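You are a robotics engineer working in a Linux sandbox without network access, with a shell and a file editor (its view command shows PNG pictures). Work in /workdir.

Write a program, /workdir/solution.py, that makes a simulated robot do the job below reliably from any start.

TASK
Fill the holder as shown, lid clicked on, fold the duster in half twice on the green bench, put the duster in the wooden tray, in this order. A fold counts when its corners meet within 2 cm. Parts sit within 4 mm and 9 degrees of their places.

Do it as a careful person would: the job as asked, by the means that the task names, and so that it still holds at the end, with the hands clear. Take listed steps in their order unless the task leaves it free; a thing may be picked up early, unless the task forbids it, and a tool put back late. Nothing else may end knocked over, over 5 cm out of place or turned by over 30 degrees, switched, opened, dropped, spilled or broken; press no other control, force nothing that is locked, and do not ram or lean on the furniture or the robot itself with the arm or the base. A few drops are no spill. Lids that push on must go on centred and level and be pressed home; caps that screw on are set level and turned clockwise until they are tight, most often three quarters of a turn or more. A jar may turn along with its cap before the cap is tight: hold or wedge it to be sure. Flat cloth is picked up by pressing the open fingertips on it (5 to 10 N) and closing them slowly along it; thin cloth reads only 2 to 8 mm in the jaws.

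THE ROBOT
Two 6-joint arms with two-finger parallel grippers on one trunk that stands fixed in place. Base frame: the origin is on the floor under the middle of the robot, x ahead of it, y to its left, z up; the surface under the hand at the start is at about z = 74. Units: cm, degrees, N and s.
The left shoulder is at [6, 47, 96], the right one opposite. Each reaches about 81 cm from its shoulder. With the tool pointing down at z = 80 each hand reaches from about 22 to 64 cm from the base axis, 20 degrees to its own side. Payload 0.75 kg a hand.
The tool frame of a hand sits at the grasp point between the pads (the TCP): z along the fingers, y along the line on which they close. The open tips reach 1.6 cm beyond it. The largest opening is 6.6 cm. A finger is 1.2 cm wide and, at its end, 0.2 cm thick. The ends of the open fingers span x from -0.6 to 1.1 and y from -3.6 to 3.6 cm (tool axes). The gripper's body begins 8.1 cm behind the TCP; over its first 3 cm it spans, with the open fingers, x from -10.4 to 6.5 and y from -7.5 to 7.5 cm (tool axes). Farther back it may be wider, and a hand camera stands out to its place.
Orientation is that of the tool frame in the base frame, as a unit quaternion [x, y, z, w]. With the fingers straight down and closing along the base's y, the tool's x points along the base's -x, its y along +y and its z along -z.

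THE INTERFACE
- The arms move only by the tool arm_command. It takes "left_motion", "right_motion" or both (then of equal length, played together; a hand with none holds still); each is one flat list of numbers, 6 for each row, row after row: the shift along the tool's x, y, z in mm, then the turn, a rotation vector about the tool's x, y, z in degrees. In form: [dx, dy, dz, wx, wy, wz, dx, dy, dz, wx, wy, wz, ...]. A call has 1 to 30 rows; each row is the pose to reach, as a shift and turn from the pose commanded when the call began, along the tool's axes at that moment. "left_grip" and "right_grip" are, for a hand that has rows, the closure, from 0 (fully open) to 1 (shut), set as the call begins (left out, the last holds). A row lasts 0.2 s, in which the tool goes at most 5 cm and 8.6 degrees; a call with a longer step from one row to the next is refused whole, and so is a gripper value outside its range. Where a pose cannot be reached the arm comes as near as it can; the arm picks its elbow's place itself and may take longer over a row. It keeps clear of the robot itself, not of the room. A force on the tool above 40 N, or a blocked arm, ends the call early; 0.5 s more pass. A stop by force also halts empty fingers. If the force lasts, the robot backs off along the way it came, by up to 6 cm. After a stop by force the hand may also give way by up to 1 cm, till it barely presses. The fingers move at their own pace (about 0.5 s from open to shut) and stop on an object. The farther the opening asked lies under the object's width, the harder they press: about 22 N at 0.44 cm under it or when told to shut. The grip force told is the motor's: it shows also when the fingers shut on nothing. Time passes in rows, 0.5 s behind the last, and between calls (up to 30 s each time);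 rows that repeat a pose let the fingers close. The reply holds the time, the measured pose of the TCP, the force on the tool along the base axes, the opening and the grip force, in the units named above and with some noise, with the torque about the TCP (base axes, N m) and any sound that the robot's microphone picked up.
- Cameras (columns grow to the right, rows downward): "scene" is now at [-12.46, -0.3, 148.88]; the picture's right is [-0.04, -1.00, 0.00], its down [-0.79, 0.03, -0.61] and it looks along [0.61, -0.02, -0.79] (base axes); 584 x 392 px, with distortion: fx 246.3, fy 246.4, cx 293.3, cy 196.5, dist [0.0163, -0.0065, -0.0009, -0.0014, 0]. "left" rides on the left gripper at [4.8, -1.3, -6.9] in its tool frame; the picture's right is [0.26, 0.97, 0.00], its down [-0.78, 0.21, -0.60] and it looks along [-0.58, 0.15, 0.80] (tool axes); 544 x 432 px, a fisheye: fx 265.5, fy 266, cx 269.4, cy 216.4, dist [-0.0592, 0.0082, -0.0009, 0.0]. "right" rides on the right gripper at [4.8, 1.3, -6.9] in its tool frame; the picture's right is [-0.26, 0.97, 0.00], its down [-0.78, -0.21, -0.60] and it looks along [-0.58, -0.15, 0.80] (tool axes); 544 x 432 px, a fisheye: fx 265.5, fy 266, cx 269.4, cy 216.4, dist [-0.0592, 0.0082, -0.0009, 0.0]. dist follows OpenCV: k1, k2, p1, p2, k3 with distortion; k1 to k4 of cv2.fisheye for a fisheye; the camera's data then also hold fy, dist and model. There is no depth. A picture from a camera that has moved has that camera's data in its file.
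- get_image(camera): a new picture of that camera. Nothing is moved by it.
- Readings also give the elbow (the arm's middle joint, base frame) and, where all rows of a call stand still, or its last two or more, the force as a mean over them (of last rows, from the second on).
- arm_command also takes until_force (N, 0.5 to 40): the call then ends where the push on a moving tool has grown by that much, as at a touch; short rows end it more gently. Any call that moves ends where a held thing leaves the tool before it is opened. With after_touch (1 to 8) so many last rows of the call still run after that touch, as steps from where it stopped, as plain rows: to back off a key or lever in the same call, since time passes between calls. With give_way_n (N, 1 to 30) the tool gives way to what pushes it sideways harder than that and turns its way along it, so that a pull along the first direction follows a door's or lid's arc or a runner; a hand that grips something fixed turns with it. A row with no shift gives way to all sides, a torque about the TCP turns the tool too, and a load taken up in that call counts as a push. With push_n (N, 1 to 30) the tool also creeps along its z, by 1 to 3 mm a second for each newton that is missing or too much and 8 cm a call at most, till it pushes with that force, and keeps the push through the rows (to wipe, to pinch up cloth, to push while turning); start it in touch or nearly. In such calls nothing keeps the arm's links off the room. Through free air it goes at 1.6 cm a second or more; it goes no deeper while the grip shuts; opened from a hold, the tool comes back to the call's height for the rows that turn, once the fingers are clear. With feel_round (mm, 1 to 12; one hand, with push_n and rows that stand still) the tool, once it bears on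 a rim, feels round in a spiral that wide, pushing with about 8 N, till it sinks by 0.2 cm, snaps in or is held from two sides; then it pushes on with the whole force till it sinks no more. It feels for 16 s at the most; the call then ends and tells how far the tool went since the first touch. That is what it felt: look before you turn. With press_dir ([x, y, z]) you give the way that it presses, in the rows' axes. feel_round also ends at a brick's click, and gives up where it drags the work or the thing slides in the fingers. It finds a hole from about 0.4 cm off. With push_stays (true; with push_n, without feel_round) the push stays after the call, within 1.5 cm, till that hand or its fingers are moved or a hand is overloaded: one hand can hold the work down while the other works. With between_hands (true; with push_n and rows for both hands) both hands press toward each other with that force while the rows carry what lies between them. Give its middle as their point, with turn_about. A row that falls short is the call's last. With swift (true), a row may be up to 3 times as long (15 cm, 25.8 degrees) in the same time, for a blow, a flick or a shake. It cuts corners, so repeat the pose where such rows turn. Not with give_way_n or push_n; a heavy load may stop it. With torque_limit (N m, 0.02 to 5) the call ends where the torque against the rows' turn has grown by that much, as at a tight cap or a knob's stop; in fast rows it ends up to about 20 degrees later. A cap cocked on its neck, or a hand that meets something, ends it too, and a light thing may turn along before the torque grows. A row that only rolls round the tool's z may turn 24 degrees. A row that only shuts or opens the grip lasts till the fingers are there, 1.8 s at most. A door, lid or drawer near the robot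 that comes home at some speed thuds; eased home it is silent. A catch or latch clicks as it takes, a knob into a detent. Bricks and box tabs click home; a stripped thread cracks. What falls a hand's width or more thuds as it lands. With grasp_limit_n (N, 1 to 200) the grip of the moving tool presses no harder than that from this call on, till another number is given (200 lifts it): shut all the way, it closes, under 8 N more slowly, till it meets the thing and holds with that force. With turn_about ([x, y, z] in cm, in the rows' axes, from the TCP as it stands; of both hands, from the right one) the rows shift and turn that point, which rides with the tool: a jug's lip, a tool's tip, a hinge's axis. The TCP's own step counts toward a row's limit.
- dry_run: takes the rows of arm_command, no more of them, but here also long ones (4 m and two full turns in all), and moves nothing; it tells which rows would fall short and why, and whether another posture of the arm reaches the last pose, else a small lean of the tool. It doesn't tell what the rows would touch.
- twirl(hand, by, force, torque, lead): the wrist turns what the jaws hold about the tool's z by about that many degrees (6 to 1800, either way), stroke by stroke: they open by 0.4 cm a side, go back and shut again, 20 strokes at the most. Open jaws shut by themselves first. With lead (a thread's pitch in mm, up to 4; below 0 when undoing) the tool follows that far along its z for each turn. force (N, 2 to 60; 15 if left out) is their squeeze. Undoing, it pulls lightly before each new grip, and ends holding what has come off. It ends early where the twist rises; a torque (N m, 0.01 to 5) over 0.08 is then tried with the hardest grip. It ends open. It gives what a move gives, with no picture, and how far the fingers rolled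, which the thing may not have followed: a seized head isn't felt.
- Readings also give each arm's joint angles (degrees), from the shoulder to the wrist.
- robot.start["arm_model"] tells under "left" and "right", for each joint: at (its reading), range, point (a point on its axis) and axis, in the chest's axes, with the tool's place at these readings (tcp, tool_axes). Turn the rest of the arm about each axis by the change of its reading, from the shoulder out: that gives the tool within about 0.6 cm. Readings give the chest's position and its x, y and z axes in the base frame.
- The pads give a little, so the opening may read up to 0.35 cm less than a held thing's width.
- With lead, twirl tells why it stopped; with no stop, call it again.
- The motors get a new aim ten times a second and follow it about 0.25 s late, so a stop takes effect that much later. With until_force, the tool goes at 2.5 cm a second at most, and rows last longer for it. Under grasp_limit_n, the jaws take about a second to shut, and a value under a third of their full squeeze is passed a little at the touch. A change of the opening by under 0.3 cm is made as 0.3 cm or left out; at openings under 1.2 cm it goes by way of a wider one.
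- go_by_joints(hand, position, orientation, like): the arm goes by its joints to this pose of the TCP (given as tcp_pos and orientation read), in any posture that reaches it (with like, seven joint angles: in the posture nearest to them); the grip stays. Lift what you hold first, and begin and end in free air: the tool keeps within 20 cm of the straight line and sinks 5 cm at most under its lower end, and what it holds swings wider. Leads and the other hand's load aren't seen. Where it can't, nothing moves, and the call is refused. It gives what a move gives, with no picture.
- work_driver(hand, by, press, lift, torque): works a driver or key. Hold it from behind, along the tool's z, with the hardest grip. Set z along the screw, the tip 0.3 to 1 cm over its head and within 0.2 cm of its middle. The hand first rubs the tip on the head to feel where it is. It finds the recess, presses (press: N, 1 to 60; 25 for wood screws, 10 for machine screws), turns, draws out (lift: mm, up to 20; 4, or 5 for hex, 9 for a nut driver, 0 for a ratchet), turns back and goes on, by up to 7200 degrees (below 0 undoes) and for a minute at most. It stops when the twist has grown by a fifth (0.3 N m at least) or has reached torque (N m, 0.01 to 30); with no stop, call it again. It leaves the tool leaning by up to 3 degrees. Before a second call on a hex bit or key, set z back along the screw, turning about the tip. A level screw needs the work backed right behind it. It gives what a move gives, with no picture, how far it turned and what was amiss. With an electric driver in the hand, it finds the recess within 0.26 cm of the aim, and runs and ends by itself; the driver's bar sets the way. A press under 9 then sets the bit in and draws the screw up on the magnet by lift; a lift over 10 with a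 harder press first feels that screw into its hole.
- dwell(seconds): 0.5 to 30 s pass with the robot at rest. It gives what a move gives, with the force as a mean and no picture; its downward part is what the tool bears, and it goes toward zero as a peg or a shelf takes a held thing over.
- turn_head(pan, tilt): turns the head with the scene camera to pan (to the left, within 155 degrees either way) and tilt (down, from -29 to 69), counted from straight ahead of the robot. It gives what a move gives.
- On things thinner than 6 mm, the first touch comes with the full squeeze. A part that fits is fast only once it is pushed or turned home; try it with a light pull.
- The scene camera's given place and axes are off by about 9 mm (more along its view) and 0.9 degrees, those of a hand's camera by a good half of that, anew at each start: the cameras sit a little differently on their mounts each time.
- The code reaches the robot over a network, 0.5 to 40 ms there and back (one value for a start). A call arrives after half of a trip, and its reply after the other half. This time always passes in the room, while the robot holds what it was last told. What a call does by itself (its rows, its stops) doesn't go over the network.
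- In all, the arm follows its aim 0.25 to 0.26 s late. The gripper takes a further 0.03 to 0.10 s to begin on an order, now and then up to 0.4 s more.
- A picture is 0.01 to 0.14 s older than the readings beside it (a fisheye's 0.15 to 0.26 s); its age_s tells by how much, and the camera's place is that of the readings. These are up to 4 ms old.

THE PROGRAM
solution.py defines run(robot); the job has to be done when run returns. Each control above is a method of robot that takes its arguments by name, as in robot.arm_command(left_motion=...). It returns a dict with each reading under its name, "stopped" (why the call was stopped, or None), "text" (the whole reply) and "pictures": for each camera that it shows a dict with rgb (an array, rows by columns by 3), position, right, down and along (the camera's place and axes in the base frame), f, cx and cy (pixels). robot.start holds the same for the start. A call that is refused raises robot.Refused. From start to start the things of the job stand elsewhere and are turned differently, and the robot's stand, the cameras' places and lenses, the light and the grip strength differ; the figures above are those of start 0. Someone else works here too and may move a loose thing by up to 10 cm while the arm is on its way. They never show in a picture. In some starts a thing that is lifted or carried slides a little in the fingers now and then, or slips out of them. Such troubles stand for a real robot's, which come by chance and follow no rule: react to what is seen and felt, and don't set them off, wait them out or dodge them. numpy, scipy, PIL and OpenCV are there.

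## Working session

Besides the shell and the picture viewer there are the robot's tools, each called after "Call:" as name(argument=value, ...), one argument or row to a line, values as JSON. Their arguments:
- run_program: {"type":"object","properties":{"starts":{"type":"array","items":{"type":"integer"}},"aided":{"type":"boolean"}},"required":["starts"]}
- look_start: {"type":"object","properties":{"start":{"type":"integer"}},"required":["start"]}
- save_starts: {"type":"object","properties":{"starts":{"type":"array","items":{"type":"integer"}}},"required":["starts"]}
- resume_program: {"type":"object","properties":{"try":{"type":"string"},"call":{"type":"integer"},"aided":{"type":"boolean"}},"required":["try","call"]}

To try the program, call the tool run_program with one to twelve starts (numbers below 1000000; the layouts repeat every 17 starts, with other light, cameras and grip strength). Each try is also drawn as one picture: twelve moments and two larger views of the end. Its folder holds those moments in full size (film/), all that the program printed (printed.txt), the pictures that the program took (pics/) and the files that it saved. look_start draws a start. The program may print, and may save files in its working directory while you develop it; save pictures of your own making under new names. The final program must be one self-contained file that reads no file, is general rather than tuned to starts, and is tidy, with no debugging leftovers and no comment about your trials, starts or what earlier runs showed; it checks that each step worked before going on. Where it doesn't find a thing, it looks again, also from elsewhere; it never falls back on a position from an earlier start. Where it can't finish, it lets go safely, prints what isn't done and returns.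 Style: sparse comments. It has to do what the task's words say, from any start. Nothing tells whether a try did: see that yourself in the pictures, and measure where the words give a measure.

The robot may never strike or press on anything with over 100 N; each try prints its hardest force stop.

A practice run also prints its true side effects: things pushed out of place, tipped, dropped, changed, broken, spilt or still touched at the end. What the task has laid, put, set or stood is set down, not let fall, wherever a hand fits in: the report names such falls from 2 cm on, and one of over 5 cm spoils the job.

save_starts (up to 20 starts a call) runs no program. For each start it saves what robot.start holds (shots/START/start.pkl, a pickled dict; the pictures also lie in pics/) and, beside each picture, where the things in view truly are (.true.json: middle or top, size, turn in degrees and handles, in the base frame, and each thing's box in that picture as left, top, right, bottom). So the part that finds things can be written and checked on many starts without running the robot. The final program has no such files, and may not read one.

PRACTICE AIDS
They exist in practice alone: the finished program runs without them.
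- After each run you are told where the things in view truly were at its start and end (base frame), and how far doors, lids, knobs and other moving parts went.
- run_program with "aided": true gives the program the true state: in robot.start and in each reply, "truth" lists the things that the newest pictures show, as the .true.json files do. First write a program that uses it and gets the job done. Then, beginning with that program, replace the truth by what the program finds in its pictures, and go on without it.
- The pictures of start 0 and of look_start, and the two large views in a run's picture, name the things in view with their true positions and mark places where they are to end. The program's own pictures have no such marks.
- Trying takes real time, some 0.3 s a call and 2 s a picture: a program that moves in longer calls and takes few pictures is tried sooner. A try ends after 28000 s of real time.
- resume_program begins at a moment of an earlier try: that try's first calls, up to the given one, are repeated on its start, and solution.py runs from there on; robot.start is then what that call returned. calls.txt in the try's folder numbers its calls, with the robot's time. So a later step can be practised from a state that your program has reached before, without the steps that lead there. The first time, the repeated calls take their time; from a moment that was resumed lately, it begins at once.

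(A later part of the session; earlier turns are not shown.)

```bash
cd /workdir && wc -l src/*.py && cat src/main.py && cat mk.sh mf.sh lc.sh fin.py
```

```text
   228 src/cell.py
    90 src/cloth.py
    53 src/cloth_old.py
   298 src/core.py
    92 src/dev.py
    25 src/e1.py
    16 src/e10.py
    33 src/e11.py
    29 src/e12.py
    51 src/e13.py
    55 src/e14.py
    21 src/e14_.py
    68 src/e15.py
    34 src/e15_.py
    75 src/e16.py
    13 src/e16_.py
     5 src/e17.py
    43 src/e18.py
    45 src/e19.py
    23 src/e2.py
    16 src/e20.py
    29 src/e21.py
    16 src/e22.py
     5 src/e23.py
     5 src/e24.py
    31 src/e25.py
    24 src/e26.py
     4 src/e27.py
     3 src/e28.py
    13 src/e29.py
    24 src/e3.py
    14 src/e30.py
    24 src/e4.py
    43 src/e5.py
    39 src/e6.py
     9 src/e7.py
     7 src/e8.py
    16 src/e9.py
   288 src/fill.py
   430 src/fold.py
   314 src/fold_049.py
   319 src/fold_067.py
   408 src/fold_083.py
   422 src/fold_092.py
   412 src/fold_103.py
   223 src/fold_old.py
   238 src/g.py
    41 src/main.py
   101 src/survey.py
    25 src/t_.py
    20 src/t_all.py
    50 src/t_b1.py
    42 src/t_b2.py
    78 src/t_c.py
    21 src/t_cal.py
    40 src/t_cloth1.py
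    24 src/t_fast.py
    16 src/t_fill.py
    17 src/t_fold.py
    17 src/t_hand.py
    24 src/t_model.py
    22 src/t_mot.py
    62 src/tow_t.py
     7 src/v1.py
     7 src/v2.py
     5 src/v3.py
   524 src/vision.py
    12 src/x.py
     4 src/x1.py
    15 src/x10.py
    23 src/x2.py
    28 src/x3.py
    33 src/x4.py
     3 src/x5.py
     3 src/x6.py
    22 src/x7.py
    27 src/x8.py
    16 src/x9.py
    16 src/x_.py
    21 src/y1.py
    43 src/y2.py
  6082 total


# ---------------------------------------------------------------- the job

# Where a hand looks from: x, y and z from the landmark, yaw and lean.
RIGHT_AT_TRAY = [(-4, 0, 26, 0, -10), (-4, 10, 22, -40, 0), (-4, -10, 22, 40, 0), (0, 4, 20, -90, 0), (-16, 0, 16, 0, 15), (-4, 18, 16, -80, 20)]
RIGHT_AT_HOLDER = [(-8, -24, 16, 80, 25), (-16, -20, 18, 50, 25)]
LEFT_AT_HOLDER = OVERVIEW + [(-2, -4, 17, 80, 0), (-4, 4, 17, -60, 0)]
LEFT_AT_TRAY = [(-8, 30, 18, -80, 25)]


def prepare(cell):
    rig = cell.rig
    cell.take_stock()
    cell.calibrate(rig.right, (cell.tray, RIGHT_AT_TRAY), (cell.holder, RIGHT_AT_HOLDER))
    cell.park(rig.right)
    return cell.calibrate(rig.left, (cell.holder, LEFT_AT_HOLDER), (cell.tray, LEFT_AT_TRAY))[:len(LEFT_AT_HOLDER)]


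def work(cell, steps):
    """Does the job and strikes each step off the list."""
    Filler(cell).fill(prepare(cell))
    steps.pop(0)
    cell.park(cell.rig.left)
    folder = Folder(cell)
    folder.fold_twice()
    steps.pop(0)
    folder.stow()
    steps.pop(0)


def run(robot):
    cell = Cell(robot)
    steps = ["filling the holder", "folding the duster", "putting the duster in the tray"]
    try:
        work(cell, steps)
    except Trouble as trouble:
        print(f"Not done: {', '.join(steps)} ({trouble}).")
        with suppress(Trouble):
            cell.rig.grip(cell.rig.arms, OPEN)
            cell.park(*cell.rig.arms)
cd /workdir/src; cat core.py vision.py survey.py cell.py fill.py cloth.py fold.py main.py dev.py $1.py > ../solution.py; cd ..; python -c "import solution"
cd /workdir; (cat src/t_fast.py; [ -n "$2" ] && cat src/$2.py; echo "VARIANTS = $1") > src/t_.py; sh mk.sh t_
for d in /workdir/runs/$1_*; do echo "${d##*_start} $(grep '^V' $d/debug.txt | tr -d "'{} " | cut -c2-) | $(grep -E "outline.*c1-2" $d/debug.txt | sed -n 2p | sed 's/.* c0 /c0 /; s/ c2 .*//') | $(grep -E "ALL|TROUBLE|SETBACK|^inside [0-9]\.|^inside 1[0-9]\." $d/debug.txt | grep -vE "${X:-gripped|towed|hanging}" | sed 's/ c3 [^xc]*x/ x/; s/ area.*ext [0-9.]* [0-9.]*//; s/ w [0-9.]* / w /; s/^[0-9]* //; s/outline //; s/hanging/H/' | cut -c1-80 | tr '\n' '|')"; done
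import re, sys
src = ''.join(open('/workdir/src/%s.py' % n).read() for n in 'core vision survey cell fill cloth fold main'.split())
out = []
for l in src.split('\n'):
    s = l.strip()
    if s.startswith(('print(', 'SNAP(')) and 'Not done' not in s:
        if out[-1].strip().startswith('except') and 'SETBACK", setback)' in s: out[-1] = out[-1].replace(' as setback', ''); out.append(l[:len(l) - len(l.lstrip())] + 'pass')
        continue
    out.append(l)
src = '\n'.join(out)
m = re.search(r'^V = (dict\(.*\))\n', src, re.M)
if m:
    V = eval(m.group(1)); src = src.replace(m.group(0), '')
    src = re.sub(r"V\['(\w+)'\]", lambda k: repr(V[k.group(1)]), src)
open('/workdir/solution.py', 'w').write(src)
assert not re.search(r'SNAP|DEV\(|DESC|robot\.n\b|V\.get', src)
compile(src, 'solution.py', 'exec')
print(len(src.split('\n')), 'lines')
```

```bash
cd /workdir && cat src/fold.py
```

```text
PINCH = 4.5
INSET = 2.35
LOOKOUT = Pose(-10.5 * UP)
SLANTS = (0, -6, 5, 10, -10, 18, -18, 25, -25, 32, -32, 38, -38, 44, -44)
NEAREST = 21.5
SCOOP, BITE, LOW = 4.5, 2.2, 0.15
TILT = 28
HIGH = 7
V = dict(far=2.35, lean=25, past=0.9, spread=0.0, ls=0.15, rs=0.15, gap=0.21, wide=5.5, force=7.0, t1=30, s1=0.0)


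def crease_between(left, right):
    """The frame of a fold line: midway between the spots, its y toward the left hand's."""
    return standing(*(left + right)[:2] / 2, heading(left - right) - 90)


def pinch_spots(edges, first=3.0, second=3.0):
    a, b = (edge.mean(0) for edge in edges)
    return np.array([a + first * unit(b - a), b + second * unit(a - b)])


def extents(corners):
    """The outline's length ahead and across."""
    sides = np.linalg.norm(corners - np.roll(corners, 1, 0), axis=1)
    return sides[::2].mean(), sides[1::2].mean()


class Folder:
    """Folds by pinching the fold line at both ends, lifting till the halves hang together and laying them down."""

    def __init__(self, cell):
        self.cell, self.rig = cell, cell.rig
        self.left, self.right = self.arms = cell.rig.arms
        self.hand, self.fist = hand_points(PINCH), hand_points(0.5)
        self.side = self.brink = self.view = self.outline = None
        self.misses = 0

    # ------------------------------------------------------------ planning

    def is_free(self, frame, xs, ys):
        """Whether this rectangle lies on the bench, clear of what stands there."""
        spots = frame(lattice(xs, ys, [0.0], 1.0))
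        bench = sample(self.view.likeness("green yellow straw"), self.view.project(spots))
        near = spots[:, 0] < spots[:, 0].min() + 4
        return (bench[near] > 0.3).mean() > 0.97 and self.cell.clearance([Pose(1.5 * UP)], spots) > 0.8

    def workable(self, arm, tools, frames, *without):
        """Those of the tool poses, given in the frames, that the arm can keep through all of them."""
        body = self.hand[self.hand[:, 2] < -6]
        for tool in tools:
            poses = [frames[0] @ tool @ LOOKOUT] + [frame @ tool for frame in frames]
            hands = [self.hand] * 2 + [self.fist] * (len(poses) - 3) + [self.hand]
            if min(pose(body)[:, 2].min() for pose in poses) > BENCH + 1.3 and arm.spans(poses) and arm.keeps_to(poses) and \
                    all(self.cell.clearance([pose], hand, *without) > 1.3 for pose, hand in zip(poses, hands)):
                yield tool

    def has_gap(self):
        """Whether the duster can hang between the robot and the bench."""
        return self.brink - 1.5 > NEAREST

    def stations(self, crease, landing):
        """The frames that the fold line passes from the bench up and round, and those on its way down."""
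        drop = self.side / 2 - 2
        # The hem is drawn over the bench's edge, or else swept along the bench, so that all layers lie flat.
        x, z = (self.brink - 2.5, drop - 5) if self.has_gap() else (NEAREST, drop + 0.8)
        start, end = np.array([x - landing.p[0], 0, z]), np.array([drop - 2, 0, 4.0])
        down = [landing @ Pose(start + (end - start) * (t, 0, t ** 1.8)) for t in np.linspace(0, 1, 5)]
        over = down[0].at_height(BENCH + drop + 2.8)
        top = crease.shifted(4 * unit((over.p - crease.p) * (1, 1, 0))).at_height(over.p[2])
        return [crease, crease.shifted(6 * UP)] + [top.toward(over, share) for share in np.linspace(0, 1, 5)], down

    def plan_hands(self, spots, frames, layered=False):
        """Tool poses at two spots that keep the hands within reach and clear of each other through the frames."""
        axes = [[downward(side * yaw, lean) for lean in SLANTS for side in (1, -1)] for yaw in (-90, 90)]
        if layered:
            axes[0] = [downward(-90, lean) for lean in (V['lean'], 20, 15)]
        options = [self.workable(arm, [fingertips(spot, R) for R in choices], frames)
                   for arm, spot, choices in zip(self.arms, frames[0].inverse()(spots), axes)]
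        firsts = [next(choices, None) for choices in options]
        if not all(firsts):
            return None
        options = [[first, *itertools.islice(choices, 8)] for first, choices in zip(firsts, options)]
        for ranks in sorted(itertools.product(*(range(len(choices)) for choices in options)), key=lambda r: (layered * r[0], sum(r))):
            pair = [choices[rank] for choices, rank in zip(options, ranks)]
            clouds = [[(tool @ back)(self.hand) for tool in pair] for back in (Pose(), LOOKOUT)]
            if all(cKDTree(a).query(b, distance_upper_bound=3.0)[0].min() > 1.9 for a, b in clouds):
                return {arm: frames[0] @ tool for arm, tool in zip(self.arms, pair)}

    def plan_fold(self, spots, landing, layered=False):
        return self.plan_hands(spots, sum(self.stations(crease_between(*spots), landing), []), layered)

    def plan_second(self, near, far):
        """The landing and the hands for a strip with these long edges."""
        spots, quarter = pinch_spots([near, far], 1.2, INSET), self.side / 4
        if self.plan_hands(spots, [crease_between(*spots)], True):
            for landing in (standing(x, y) for x in max(29.8, self.brink + 1.9) + np.arange(0, 6, 1.5) for y in (-8, -10.5, -5, -13, -2)):
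                if self.is_free(landing, (-1, 2 * quarter + 1), (-quarter - 1, quarter + 1)):
                    hands = self.plan_fold(spots, landing, True)
                    if hands and self.plan_tow(landing @ Pose((quarter + 0.3) * AHEAD), quarter, [TILT]):
                        return landing, hands

    def landings(self):
        """Places for the first fold that leave the second one within reach."""
        half = self.side / 2
        places = sorted(itertools.product(np.arange(28.6, 38, 0.75), np.arange(-11.5, 2, 1.5)), key=lambda p: np.hypot(p[0] - 30.9, p[1] + 5.5))
        for landing in (standing(*place) for place in places):
            # The strip never lands quite where it is meant to.
            strips = [[landing([[dx, half + dy, 0], [dx, dy - half, 0]]) + slip * AHEAD for dx in (0.5, half)] for slip, dy in ((1, 1), (-0.5, 0))]
            if self.is_free(landing, (-1.8, half + 1), (-half - 0.5, half + 0.5)) and all(self.plan_second(*strip) for strip in strips):
                yield landing

    def shifts(self, corners):
        """The moves by which the duster could be drawn over the bench, the shortest first."""
        yield 0 * AHEAD
        for shift in (turn([0, 0, way]) @ AHEAD * far for far in (3, 6, 9, 12) for way in (180, 155, 205, 135, 225, 90, -90, 0)):
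            moved = corners + shift
            border = np.linspace(moved, np.roll(moved, 1, 0), 20).reshape(-1, 3)
            if self.cell.clearance([Pose(3 * UP)], border) > 0.5 and self.is_free(standing(*moved[:2].mean(0)[:2]), (1, 3), (-5, 5)):
                yield shift

    def plan_first(self, corners):
        """How far the duster must be drawn in first, the landing and the hands."""
        landings = list(itertools.islice(self.landings(), 3))
        for shift, landing in itertools.product(self.shifts(corners), landings):
            hands = self.plan_fold(pinch_spots([corners[[0, 3]], corners[[1, 2]]]) + shift, landing)
            if hands:
                return shift, landing, hands
        raise Trouble("the duster lies where the hands can't fold it")

    def tow_paths(self, packet, spot):
        """Ways into the tray for a packet that is drawn by this spot and follows like a trailer."""
        tray, t = self.cell.tray, np.linspace(0, 1, 25)[:, None]
        axle = Pose(-0.16 * (self.side / 2) ** 2 / spot[0] * AHEAD)
        start = packet @ axle
        goals = [tray.pose @ standing(0, 0, yaw, 0) @ standing(V['past'], -1.0, 5, 0) @ axle for yaw in range(0, 360, 90)]
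        course = tray.pose.p - packet.p if np.linalg.norm(tray.pose.p - packet.p) > 12 else start.R[:, 0]
        for goal in sorted(goals, key=lambda goal: -goal.R[:, 0] @ course)[:2]:
            bend = min(8.0, 0.3 * np.linalg.norm(goal.p - start.p))
            knots = np.array([start.p, start.p + bend * start.R[:, 0], goal.p - bend * goal.R[:, 0], goal.p])
            curve = np.hstack([(1 - t) ** 3, 3 * t * (1 - t) ** 2, 3 * t * t * (1 - t), t ** 3]) @ knots
            ways = np.hstack([(1 - t) ** 2, 2 * t * (1 - t), t * t]) @ np.diff(knots, axis=0)
            frames = [standing(*p[:2], heading(way)) @ axle.inverse() @ Pose(spot) for p, way in zip(curve, ways)]
            outside = np.minimum.accumulate([tray.depth_outside(tray.pose.inverse()(frame.p + 1.5 * UP)) for frame in frames])
            rises = np.minimum(np.interp(outside, [1, 8], [HIGH, 1.2]), np.interp(np.linalg.norm(curve - goal.p, axis=1), [0, 7], [1.5, HIGH]))
            yield [frame.shifted(rise * UP) for frame, rise in zip(frames, rises)]

    def plan_tow(self, packet, front, tilts=(TILT, 20)):
        """The tool's poses to look from, to grip the last fold line at and to draw the packet into the tray."""
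        tray, spot = self.cell.tray, np.array([front - BITE, -0.3, 0])
        for tilt, path, lean in itertools.product(tilts, self.tow_paths(packet, spot), (0, 10, 18, 25, 31, 36)):
            tipped = packet @ Pose(spot, turn([0, tilt, 0]))
            wide = tipped.shifted(LOW * UP + SCOOP / 2 * tipped.R[:, 0] * (1, 1, -1))
            # The hand leans to reach the packet and rights itself on the way.
            righted = [frame @ Pose(R=turn([min(1, i / 8) * min(0, 14 - lean), 0, 0])) for i, frame in enumerate(path)]
            frames = [packet @ Pose(spot), wide.shifted(3 * UP), wide, tipped] + righted
            for tool in self.workable(self.right, [fingertips(0, downward(90, lean))], frames, tray):
                poses = [frame @ tool for frame in frames]
                points = tray.pose.inverse()(np.concatenate([pose(hand_points(2.4)) for pose in poses]))
                if (np.abs(np.abs(points[points[:, 2] < tray.height + 0.6, :2]).max(1) - tray.half[0] + 0.35) > 1.0).all():
                    return poses[0] @ LOOKOUT, poses[3], poses[4:]

    # ------------------------------------------------------------ seeing

    def survey(self, pan=0):
        self.rig.call("turn_head", pan=pan, tilt=52)
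        self.view = self.cell.look()
        self.brink = self.brink or bench_edge(self.view)
        self.outline = Outline(self.view, self.cell.clutter())
        SNAP(self, "outline area %.0f ext %.1f %.1f" % (self.outline.area, *extents(self.outline.corners)), ())
        return self.outline

    def check_unmoved(self):
        if not Outline(self.cell.look(), self.cell.clutter()).lies_within(self.outline):
            raise Setback("the duster no longer lies where it lay")

    def find_rim(self, view, edge, inward, depth):
        """The frame on an edge midway between the borders on both sides, as they run at that depth."""
        outline, across = Outline(view, self.cell.clutter()), np.cross(UP, inward)
        ends = [outline.crossing(edge.mean(0) + depth * inward, way) for way in (across, -across)]
        middles = [end - way * self.side / 2 for end, way in zip(ends, (across, -across)) if end is not None]
        rim = outline.crossing(np.mean(middles, 0), -inward, 2.5) if middles else None
        if rim is None or np.linalg.norm(rim - edge.mean(0)) > 3.5:
            raise Setback("the duster's edge is not where it should be")
        print("  rim", rim[:2], "ends", len(middles), np.ptp(np.array(middles) @ across))
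        return standing(*rim[:2], heading(inward))

    def aim_at_layers(self, view, rim, tool):
        """The tool with its heel on the lower layer, which juts out, and its toe on the upper one."""
        lower, upper = layer_edges(view, rim, (-PINCH / 2, PINCH / 2))
        print("  band", lower, upper - lower)
        for less in (0, 3, 6, 9, 12):
            R = turn(less * rim.R[:, 1]) @ tool.R
            depths = np.maximum(upper - V['gap'] * abs(R[2, 2] / R[2, 0]) - 0.15 * self.misses, lower + 0.3)
            R = turn([0, 0, np.clip(np.degrees((depths[0] - depths[1]) / PINCH), -4, 4)]) @ R
            aim = Pose(rim(depths.mean() * AHEAD) - R @ HEEL, R)
            # The robot keeps off its own body by what its motors read.
            if off_trunk(self.left.forward(self.left.joint_path([aim])[0])(self.hand)) > 1.0:
                print("  less", less) if less else None
                return aim
        raise Setback("the duster lies too near to the robot")

    def is_lifted(self, rim):
        """Whether the left hand's camera sees the bare bench under that part of the edge."""
        view = self.cell.look(self.left)
        tones = sample(view.tones @ YELLOWNESS, view.project(rim(lattice((0.4, 0.9), (-0.6, 0.6), [0.1], 0.15))))
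        print("  lifted", (tones > 0.15).mean())
        return (tones > 0.15).mean() < 0.7

    # ------------------------------------------------------------ handling

    def bear(self, arm, tool, force=7.0):
        """Sets both fingertips on the cloth evenly and presses with the shoulder and elbow, which keeps them level."""
        rig = self.rig
        rig.go(arm, tool.shifted(1.2 * UP), within=0.2)
        if arm.pose.gap(tool)[0] > 2.5:
            raise Setback(f"the {arm.side} hand can't get to the duster")
        goal, trim, extra = tool.shifted(0.2 * UP), np.zeros(6), 1.0
        for attempt in range(7):
            q = arm.joint_path([goal])[0]
            pose, axes, points = arm.chain(q)
            lever = -np.cross(axes, pose.p - points)[:, 2]
            slack = DEAD_BAND * np.clip(lever / 8, -1, 1)
            lifted = arm.joint_path([goal.shifted(0.3 * UP)], q)[0] - slack
            load = extra * (lever * force / STIFFNESS + slack)
            rig.aim(arm, [lifted + trim] * (2 if attempt else 0) + [q + share * load + trim for share in (0.5, 0.8, 1, 1, 1)])
            tilt = np.degrees(np.arcsin(arm.pose.R[2, 1]))
            if 0.6 * force < arm.force[2] < 1.6 * force and abs(tilt) < 0.22:
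                break
            goal = goal.at_height(arm.pose.p[2])
            extra += 0.2 * (int(arm.force[2] < 0.6 * force) - int(arm.force[2] > 1.6 * force))
            gain = np.cross(axes, tool.R[:, 1])[:, 2] * (0, 0, 0, 1, 1, 0)
            trim -= 0.8 * tilt * gain / (gain @ gain)
        print('   bear', attempt, arm.pose.p - tool.p, 'tilt', tilt, 'F', arm.force)

    def hover(self, tools):
        """Brings the hands over the duster, the right one from its own side."""
        self.rig.grip(self.arms, PINCH)
        self.cell.travel(self.left, tools[self.left], floor=84)
        self.cell.travel(self.right, tools[self.right].shifted(-10 * LEFT), floor=84)
        self.rig.go(self.right, tools[self.right])

    def withdraw(self):
        for arm in self.arms:
            for shift in (8 * UP, 5 * UP + 3 * unit(arm.shoulder - arm.pose.p)):
                if arm.pose.p[2] < BENCH + 9:
                    with suppress(NoWay):
                        self.rig.go(arm, arm.pose.shifted(shift), step=1.5)
        with suppress(NoWay):
            self.rig.together({arm: [arm.pose.shifted(2 * UP + 7 * unit(arm.shoulder * LEFT))] for arm in self.arms})
        self.cell.park(*self.arms)

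    def draw(self, corners, shift):
        """Slides the duster by pressing both hands on it behind its near edge."""
        inward, across = unit(corners[3] - corners[0]), unit(corners[0] - corners[1])
        shift = shift + unit(shift)
        for depth in (5, 7, 9, 11):
            spots = corners[:2].mean(0) + depth * inward + np.outer((10, -10), across)
            frame = crease_between(*spots)
            hands = self.plan_hands(spots, [frame, frame.shifted(shift), frame.shifted(shift + 10 * UP), frame.shifted(8 * UP)])
            if hands:
                self.hover({arm: tool.shifted(8 * UP) for arm, tool in hands.items()})
                self.rig.together({arm: [tool.shifted(1.5 * UP)] for arm, tool in hands.items()})
                self.check_unmoved()
                for arm, tool in hands.items():
                    self.bear(arm, tool, 5.0)
                self.rig.together({arm: [arm.pose.shifted(shift * share - 0.4 * UP) for share in (0.1, 1)] for arm in self.arms},
                                  step=0.7, pressing=True)
                return
        raise Trouble("the duster can't be drawn within reach")

    def trailing(self, arm, frame, tool, tilt):
        """The tool in that frame, its fingers trailing by as much of tilt as the arm allows."""
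        for angle in np.linspace(tilt, 0, 11):
            pose = frame @ Pose(R=turn([0, angle, 0])) @ tool
            if not angle or arm.spans([pose]) and arm.posture(pose) is not None and self.cell.clearance([pose], self.hand) > 1.3:
                return pose

    def carry(self, hands, frames, tilts=None):
        tilts = np.zeros((len(frames), 2)) if tilts is None else tilts
        goals = {arm: [self.trailing(arm, frame, hands[arm], tilt) for frame, tilt in zip(frames, column)]
                 for arm, column in zip(self.arms, np.transpose(tilts))}
        reply = self.rig.together(goals)
        return not reply["stopped"] and all(arm.pose.gap(goals[arm][-1])[0] < 2 and arm.width > 0.08 for arm in self.arms)

    def pinch(self, edges, hands, layered):
        """Pinches the fold line at both ends and lifts it a little; gives its frame and the tools in that frame."""
        rig = self.rig
        self.hover({arm: tool @ LOOKOUT for arm, tool in hands.items()})
        inward = unit(edges[1].mean(0) - edges[0].mean(0))
        views = [self.cell.look(arm) for arm in self.arms]
        rims = [self.find_rim(*row) for row in zip(views, edges, (inward, -inward), (2.0, 6.5) if layered else (2.5, 2.5))]
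        tools = {arm: fingertips(rim((INSET, side * V['s1'], 0)), hands[arm].R) for arm, rim, side in zip(self.arms, rims, (-1, 1))}
        if layered:
            tools[self.left] = self.aim_at_layers(views[0], rims[0] @ Pose(V['ls'] * LEFT), hands[self.left])
            tools[self.right] = fingertips(rims[1]((V['far'], -V['rs'], 0)), hands[self.right].R)
            rig.grip(self.left, V['wide'])
            rig.go(self.left, tools[self.left].shifted(8 * UP))
        rig.together({arm: [tool @ Pose(-2.5 * UP)] for arm, tool in tools.items()})
        self.check_unmoved()
        for arm, tool in tools.items():
            self.bear(arm, tool, V['force'] if layered and arm is self.left else 7.0)
        if layered:
            heel = standing(*self.left.pose(HEEL)[:2], heading(-self.left.pose.R[:, 0]), self.left.pose(HEEL)[2] - 0.1) @ Pose(-AHEAD)
            print("  heel", *(np.array(layer_edges(self.cell.look(self.left), heel, (-2, 2), 2.0)) - 1), heel.p[2] - BENCH)
        rig.grip(self.arms, 0, grasp_limit_n=30)
        SNAP(self, "pinched", ("left", "right") if layered else ())
        crease = crease_between(*(tool(FINGERTIP) for tool in tools.values()))
        hands = {arm: crease.inverse() @ tool for arm, tool in tools.items()}
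        if self.carry(hands, [crease.shifted(3 * UP)]) and (not layered or self.is_lifted(rims[0])):
            return crease, {arm: tool.shifted(layered * V['spread'] / 2 * side * LEFT) for (arm, tool), side in zip(hands.items(), (1, -1))}
        self.misses += layered and self.left.width > 0.08
        # Opening the fingers on the bench spreads the ridge out again.
        rig.together({arm: [tool.shifted(-0.3 * UP)] for arm, tool in tools.items()}, step=0.8, pressing=True)
        rig.grip(self.arms, OPEN)
        raise Setback("the duster is not in both hands")

    def fold(self, edges, landing, hands, layered):
        crease, hands = self.pinch(edges, hands, layered)
        up, down = self.stations(crease, landing)
        tilts = np.outer([0.3, 0.7, 1, 1, 1], (V['t1'], V['t1']))
        if layered:
            # Trailing fingers bend the layers less, so that the upper ones don't run long.
            tilts = np.outer([0.3, 0.7, 1, 1, 1], (25, 15)) if self.has_gap() else np.linspace((45, 45), (25, 15), len(down))
        try:
            held = self.carry(hands, up[1:])
            SNAP(self, "hanging", ())
            held &= self.carry(hands, down, tilts)
        finally:
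            if max(arm.pose.p[2] for arm in self.arms) > BENCH + 9:
                self.carry(hands, down[-1:])
            self.rig.grip(self.arms, 3.3)
        self.carry(hands, [down[-1] @ Pose((1, 0, 4))])
        if not held:
            raise Setback("the duster has slipped from a hand")

    def fold_first(self, corners):
        shift, landing, hands = self.plan_first(corners)
        print("plan", shift, landing.p, DESC(hands))
        if shift.any():
            self.draw(corners, shift)
        else:
            self.fold([corners[[0, 3]], corners[[1, 2]]], landing, hands, False)

    def fold_second(self, corners):
        for shift in self.shifts(corners):
            plan = self.plan_second(corners[:2] + shift, corners[2:] + shift)
            if plan:
                print("plan", shift, plan[0].p, DESC(plan[1]))
                return self.draw(corners, shift) if shift.any() else self.fold([corners[:2], corners[2:]], *plan, True)
        raise Trouble("the folded duster lies where the hands can't fold it again")

    def scoop(self, tool):
        """Slides one finger in under the fold while the other comes straight down, so that no layer is dragged."""
        rig, arm = self.rig, self.right
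        across = tool.R[:, 1] * (1, 1, -1) * -np.sign(tool.R[2, 1])
        grips = {width: tool.shifted(LOW * UP + width / 2 * across) for width in np.linspace(SCOOP, 1.4, 5)}
        rig.go(arm, grips[SCOOP].shifted(3 * UP))
        self.check_unmoved()
        rig.go(arm, grips.pop(SCOOP), step=1.0, within=0.15)
        for width, grip in grips.items():
            rig.go(arm, grip, right_grip=1 - width / OPEN)
        rig.grip(arm, 0, grasp_limit_n=30)

    def tow(self, packet):
        """Grips the packet by its last fold line, which is ahead in its frame, and draws it into the tray."""
        cell, rig, arm = self.cell, self.rig, self.right
        plan = self.plan_tow(packet, self.side / 4)
        if not plan:
            raise Trouble("the folded duster lies where the hand can't draw it into the tray")
        rig.grip(arm, SCOOP)
        cell.travel(arm, plan[0], floor=82)
        rim = Outline(cell.look(arm), cell.clutter(), packet.p[2] + 1.0).crossing(packet.at_height(BENCH)(4.5 * AHEAD), packet.R[:, 0])
        if rim is None:
            raise Setback("the duster's fold line is not to be seen")
        lookout, grip, path = self.plan_tow(packet, packet.inverse()(rim)[0]) or plan
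        print("tow", packet.p, packet.inverse()(rim)[0], DESC({arm: lookout}), np.degrees(np.arcsin(grip.R[2, 1])))
        cell.travel(arm, lookout, floor=82)
        self.scoop(grip)
        SNAP(self, "gripped", ("right",))
        try:
            if arm.width < 0.08 or rig.go(arm, *path, step=2.0)["stopped"]:
                raise Setback("the folded duster is not in the hand")
            SNAP(self, "towed", ("right",))
        finally:
            rig.grip(arm, 2.4)

    # ------------------------------------------------------------ the steps

    def count_folds(self, outline):
        """How often the duster is folded, going by its outline."""
        shares = np.array(extents(outline.corners)) / self.side
        for folds, shape in enumerate(((1, 1), (0.5, 1), (0.5, 0.5))):
            if np.abs(shares / shape - 1).max() < 0.2 and outline.area > 0.8 * np.prod(shares * self.side):
                return folds
        raise Trouble("the duster lies rumpled")

    def fold_twice(self):
        self.side = max(extents(self.survey().corners)) + 0.2
        for _ in range(10):
            folds = self.count_folds(self.outline)
            if folds == 2:
                return
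            try:
                self.fold_second(self.outline.box()) if folds else self.fold_first(self.outline.corners)
            except Setback as setback:
                print("  SETBACK", setback)
            self.withdraw()
            self.survey()
        raise Trouble("the duster can't be picked up")

    def stow(self):
        tray, yaw = self.cell.tray, 0.0
        for _ in range(2):
            corners = self.outline.corners
            inside = np.abs(tray.pose.inverse()(corners)[:, :2]).max()
            print("inside", inside, turn([0, 0, -yaw])[:2] @ (corners.mean(0) - tray.pose.p), wrap(heading(corners[3] + corners[2] - corners[0] - corners[1]) - heading(tray.pose.R[:, 0]), 90))
            if inside < tray.half[0] - 0.3:
                return
            sides = corners[[3, 2]] - corners[[0, 1]]
            yaw += wrap(heading(sides.sum(0) + np.cross(corners[0] + corners[3] - corners[1] - corners[2], UP)) - yaw, 90)
            try:
                self.tow(standing(*corners.mean(0)[:2], yaw))
                yaw = heading(self.right.pose.R[:, 1] * -1)
            except Setback as setback:
                print("  SETBACK", setback)
            self.withdraw()
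            self.survey(-25)
        raise Trouble("the duster does not lie inside the tray")
```

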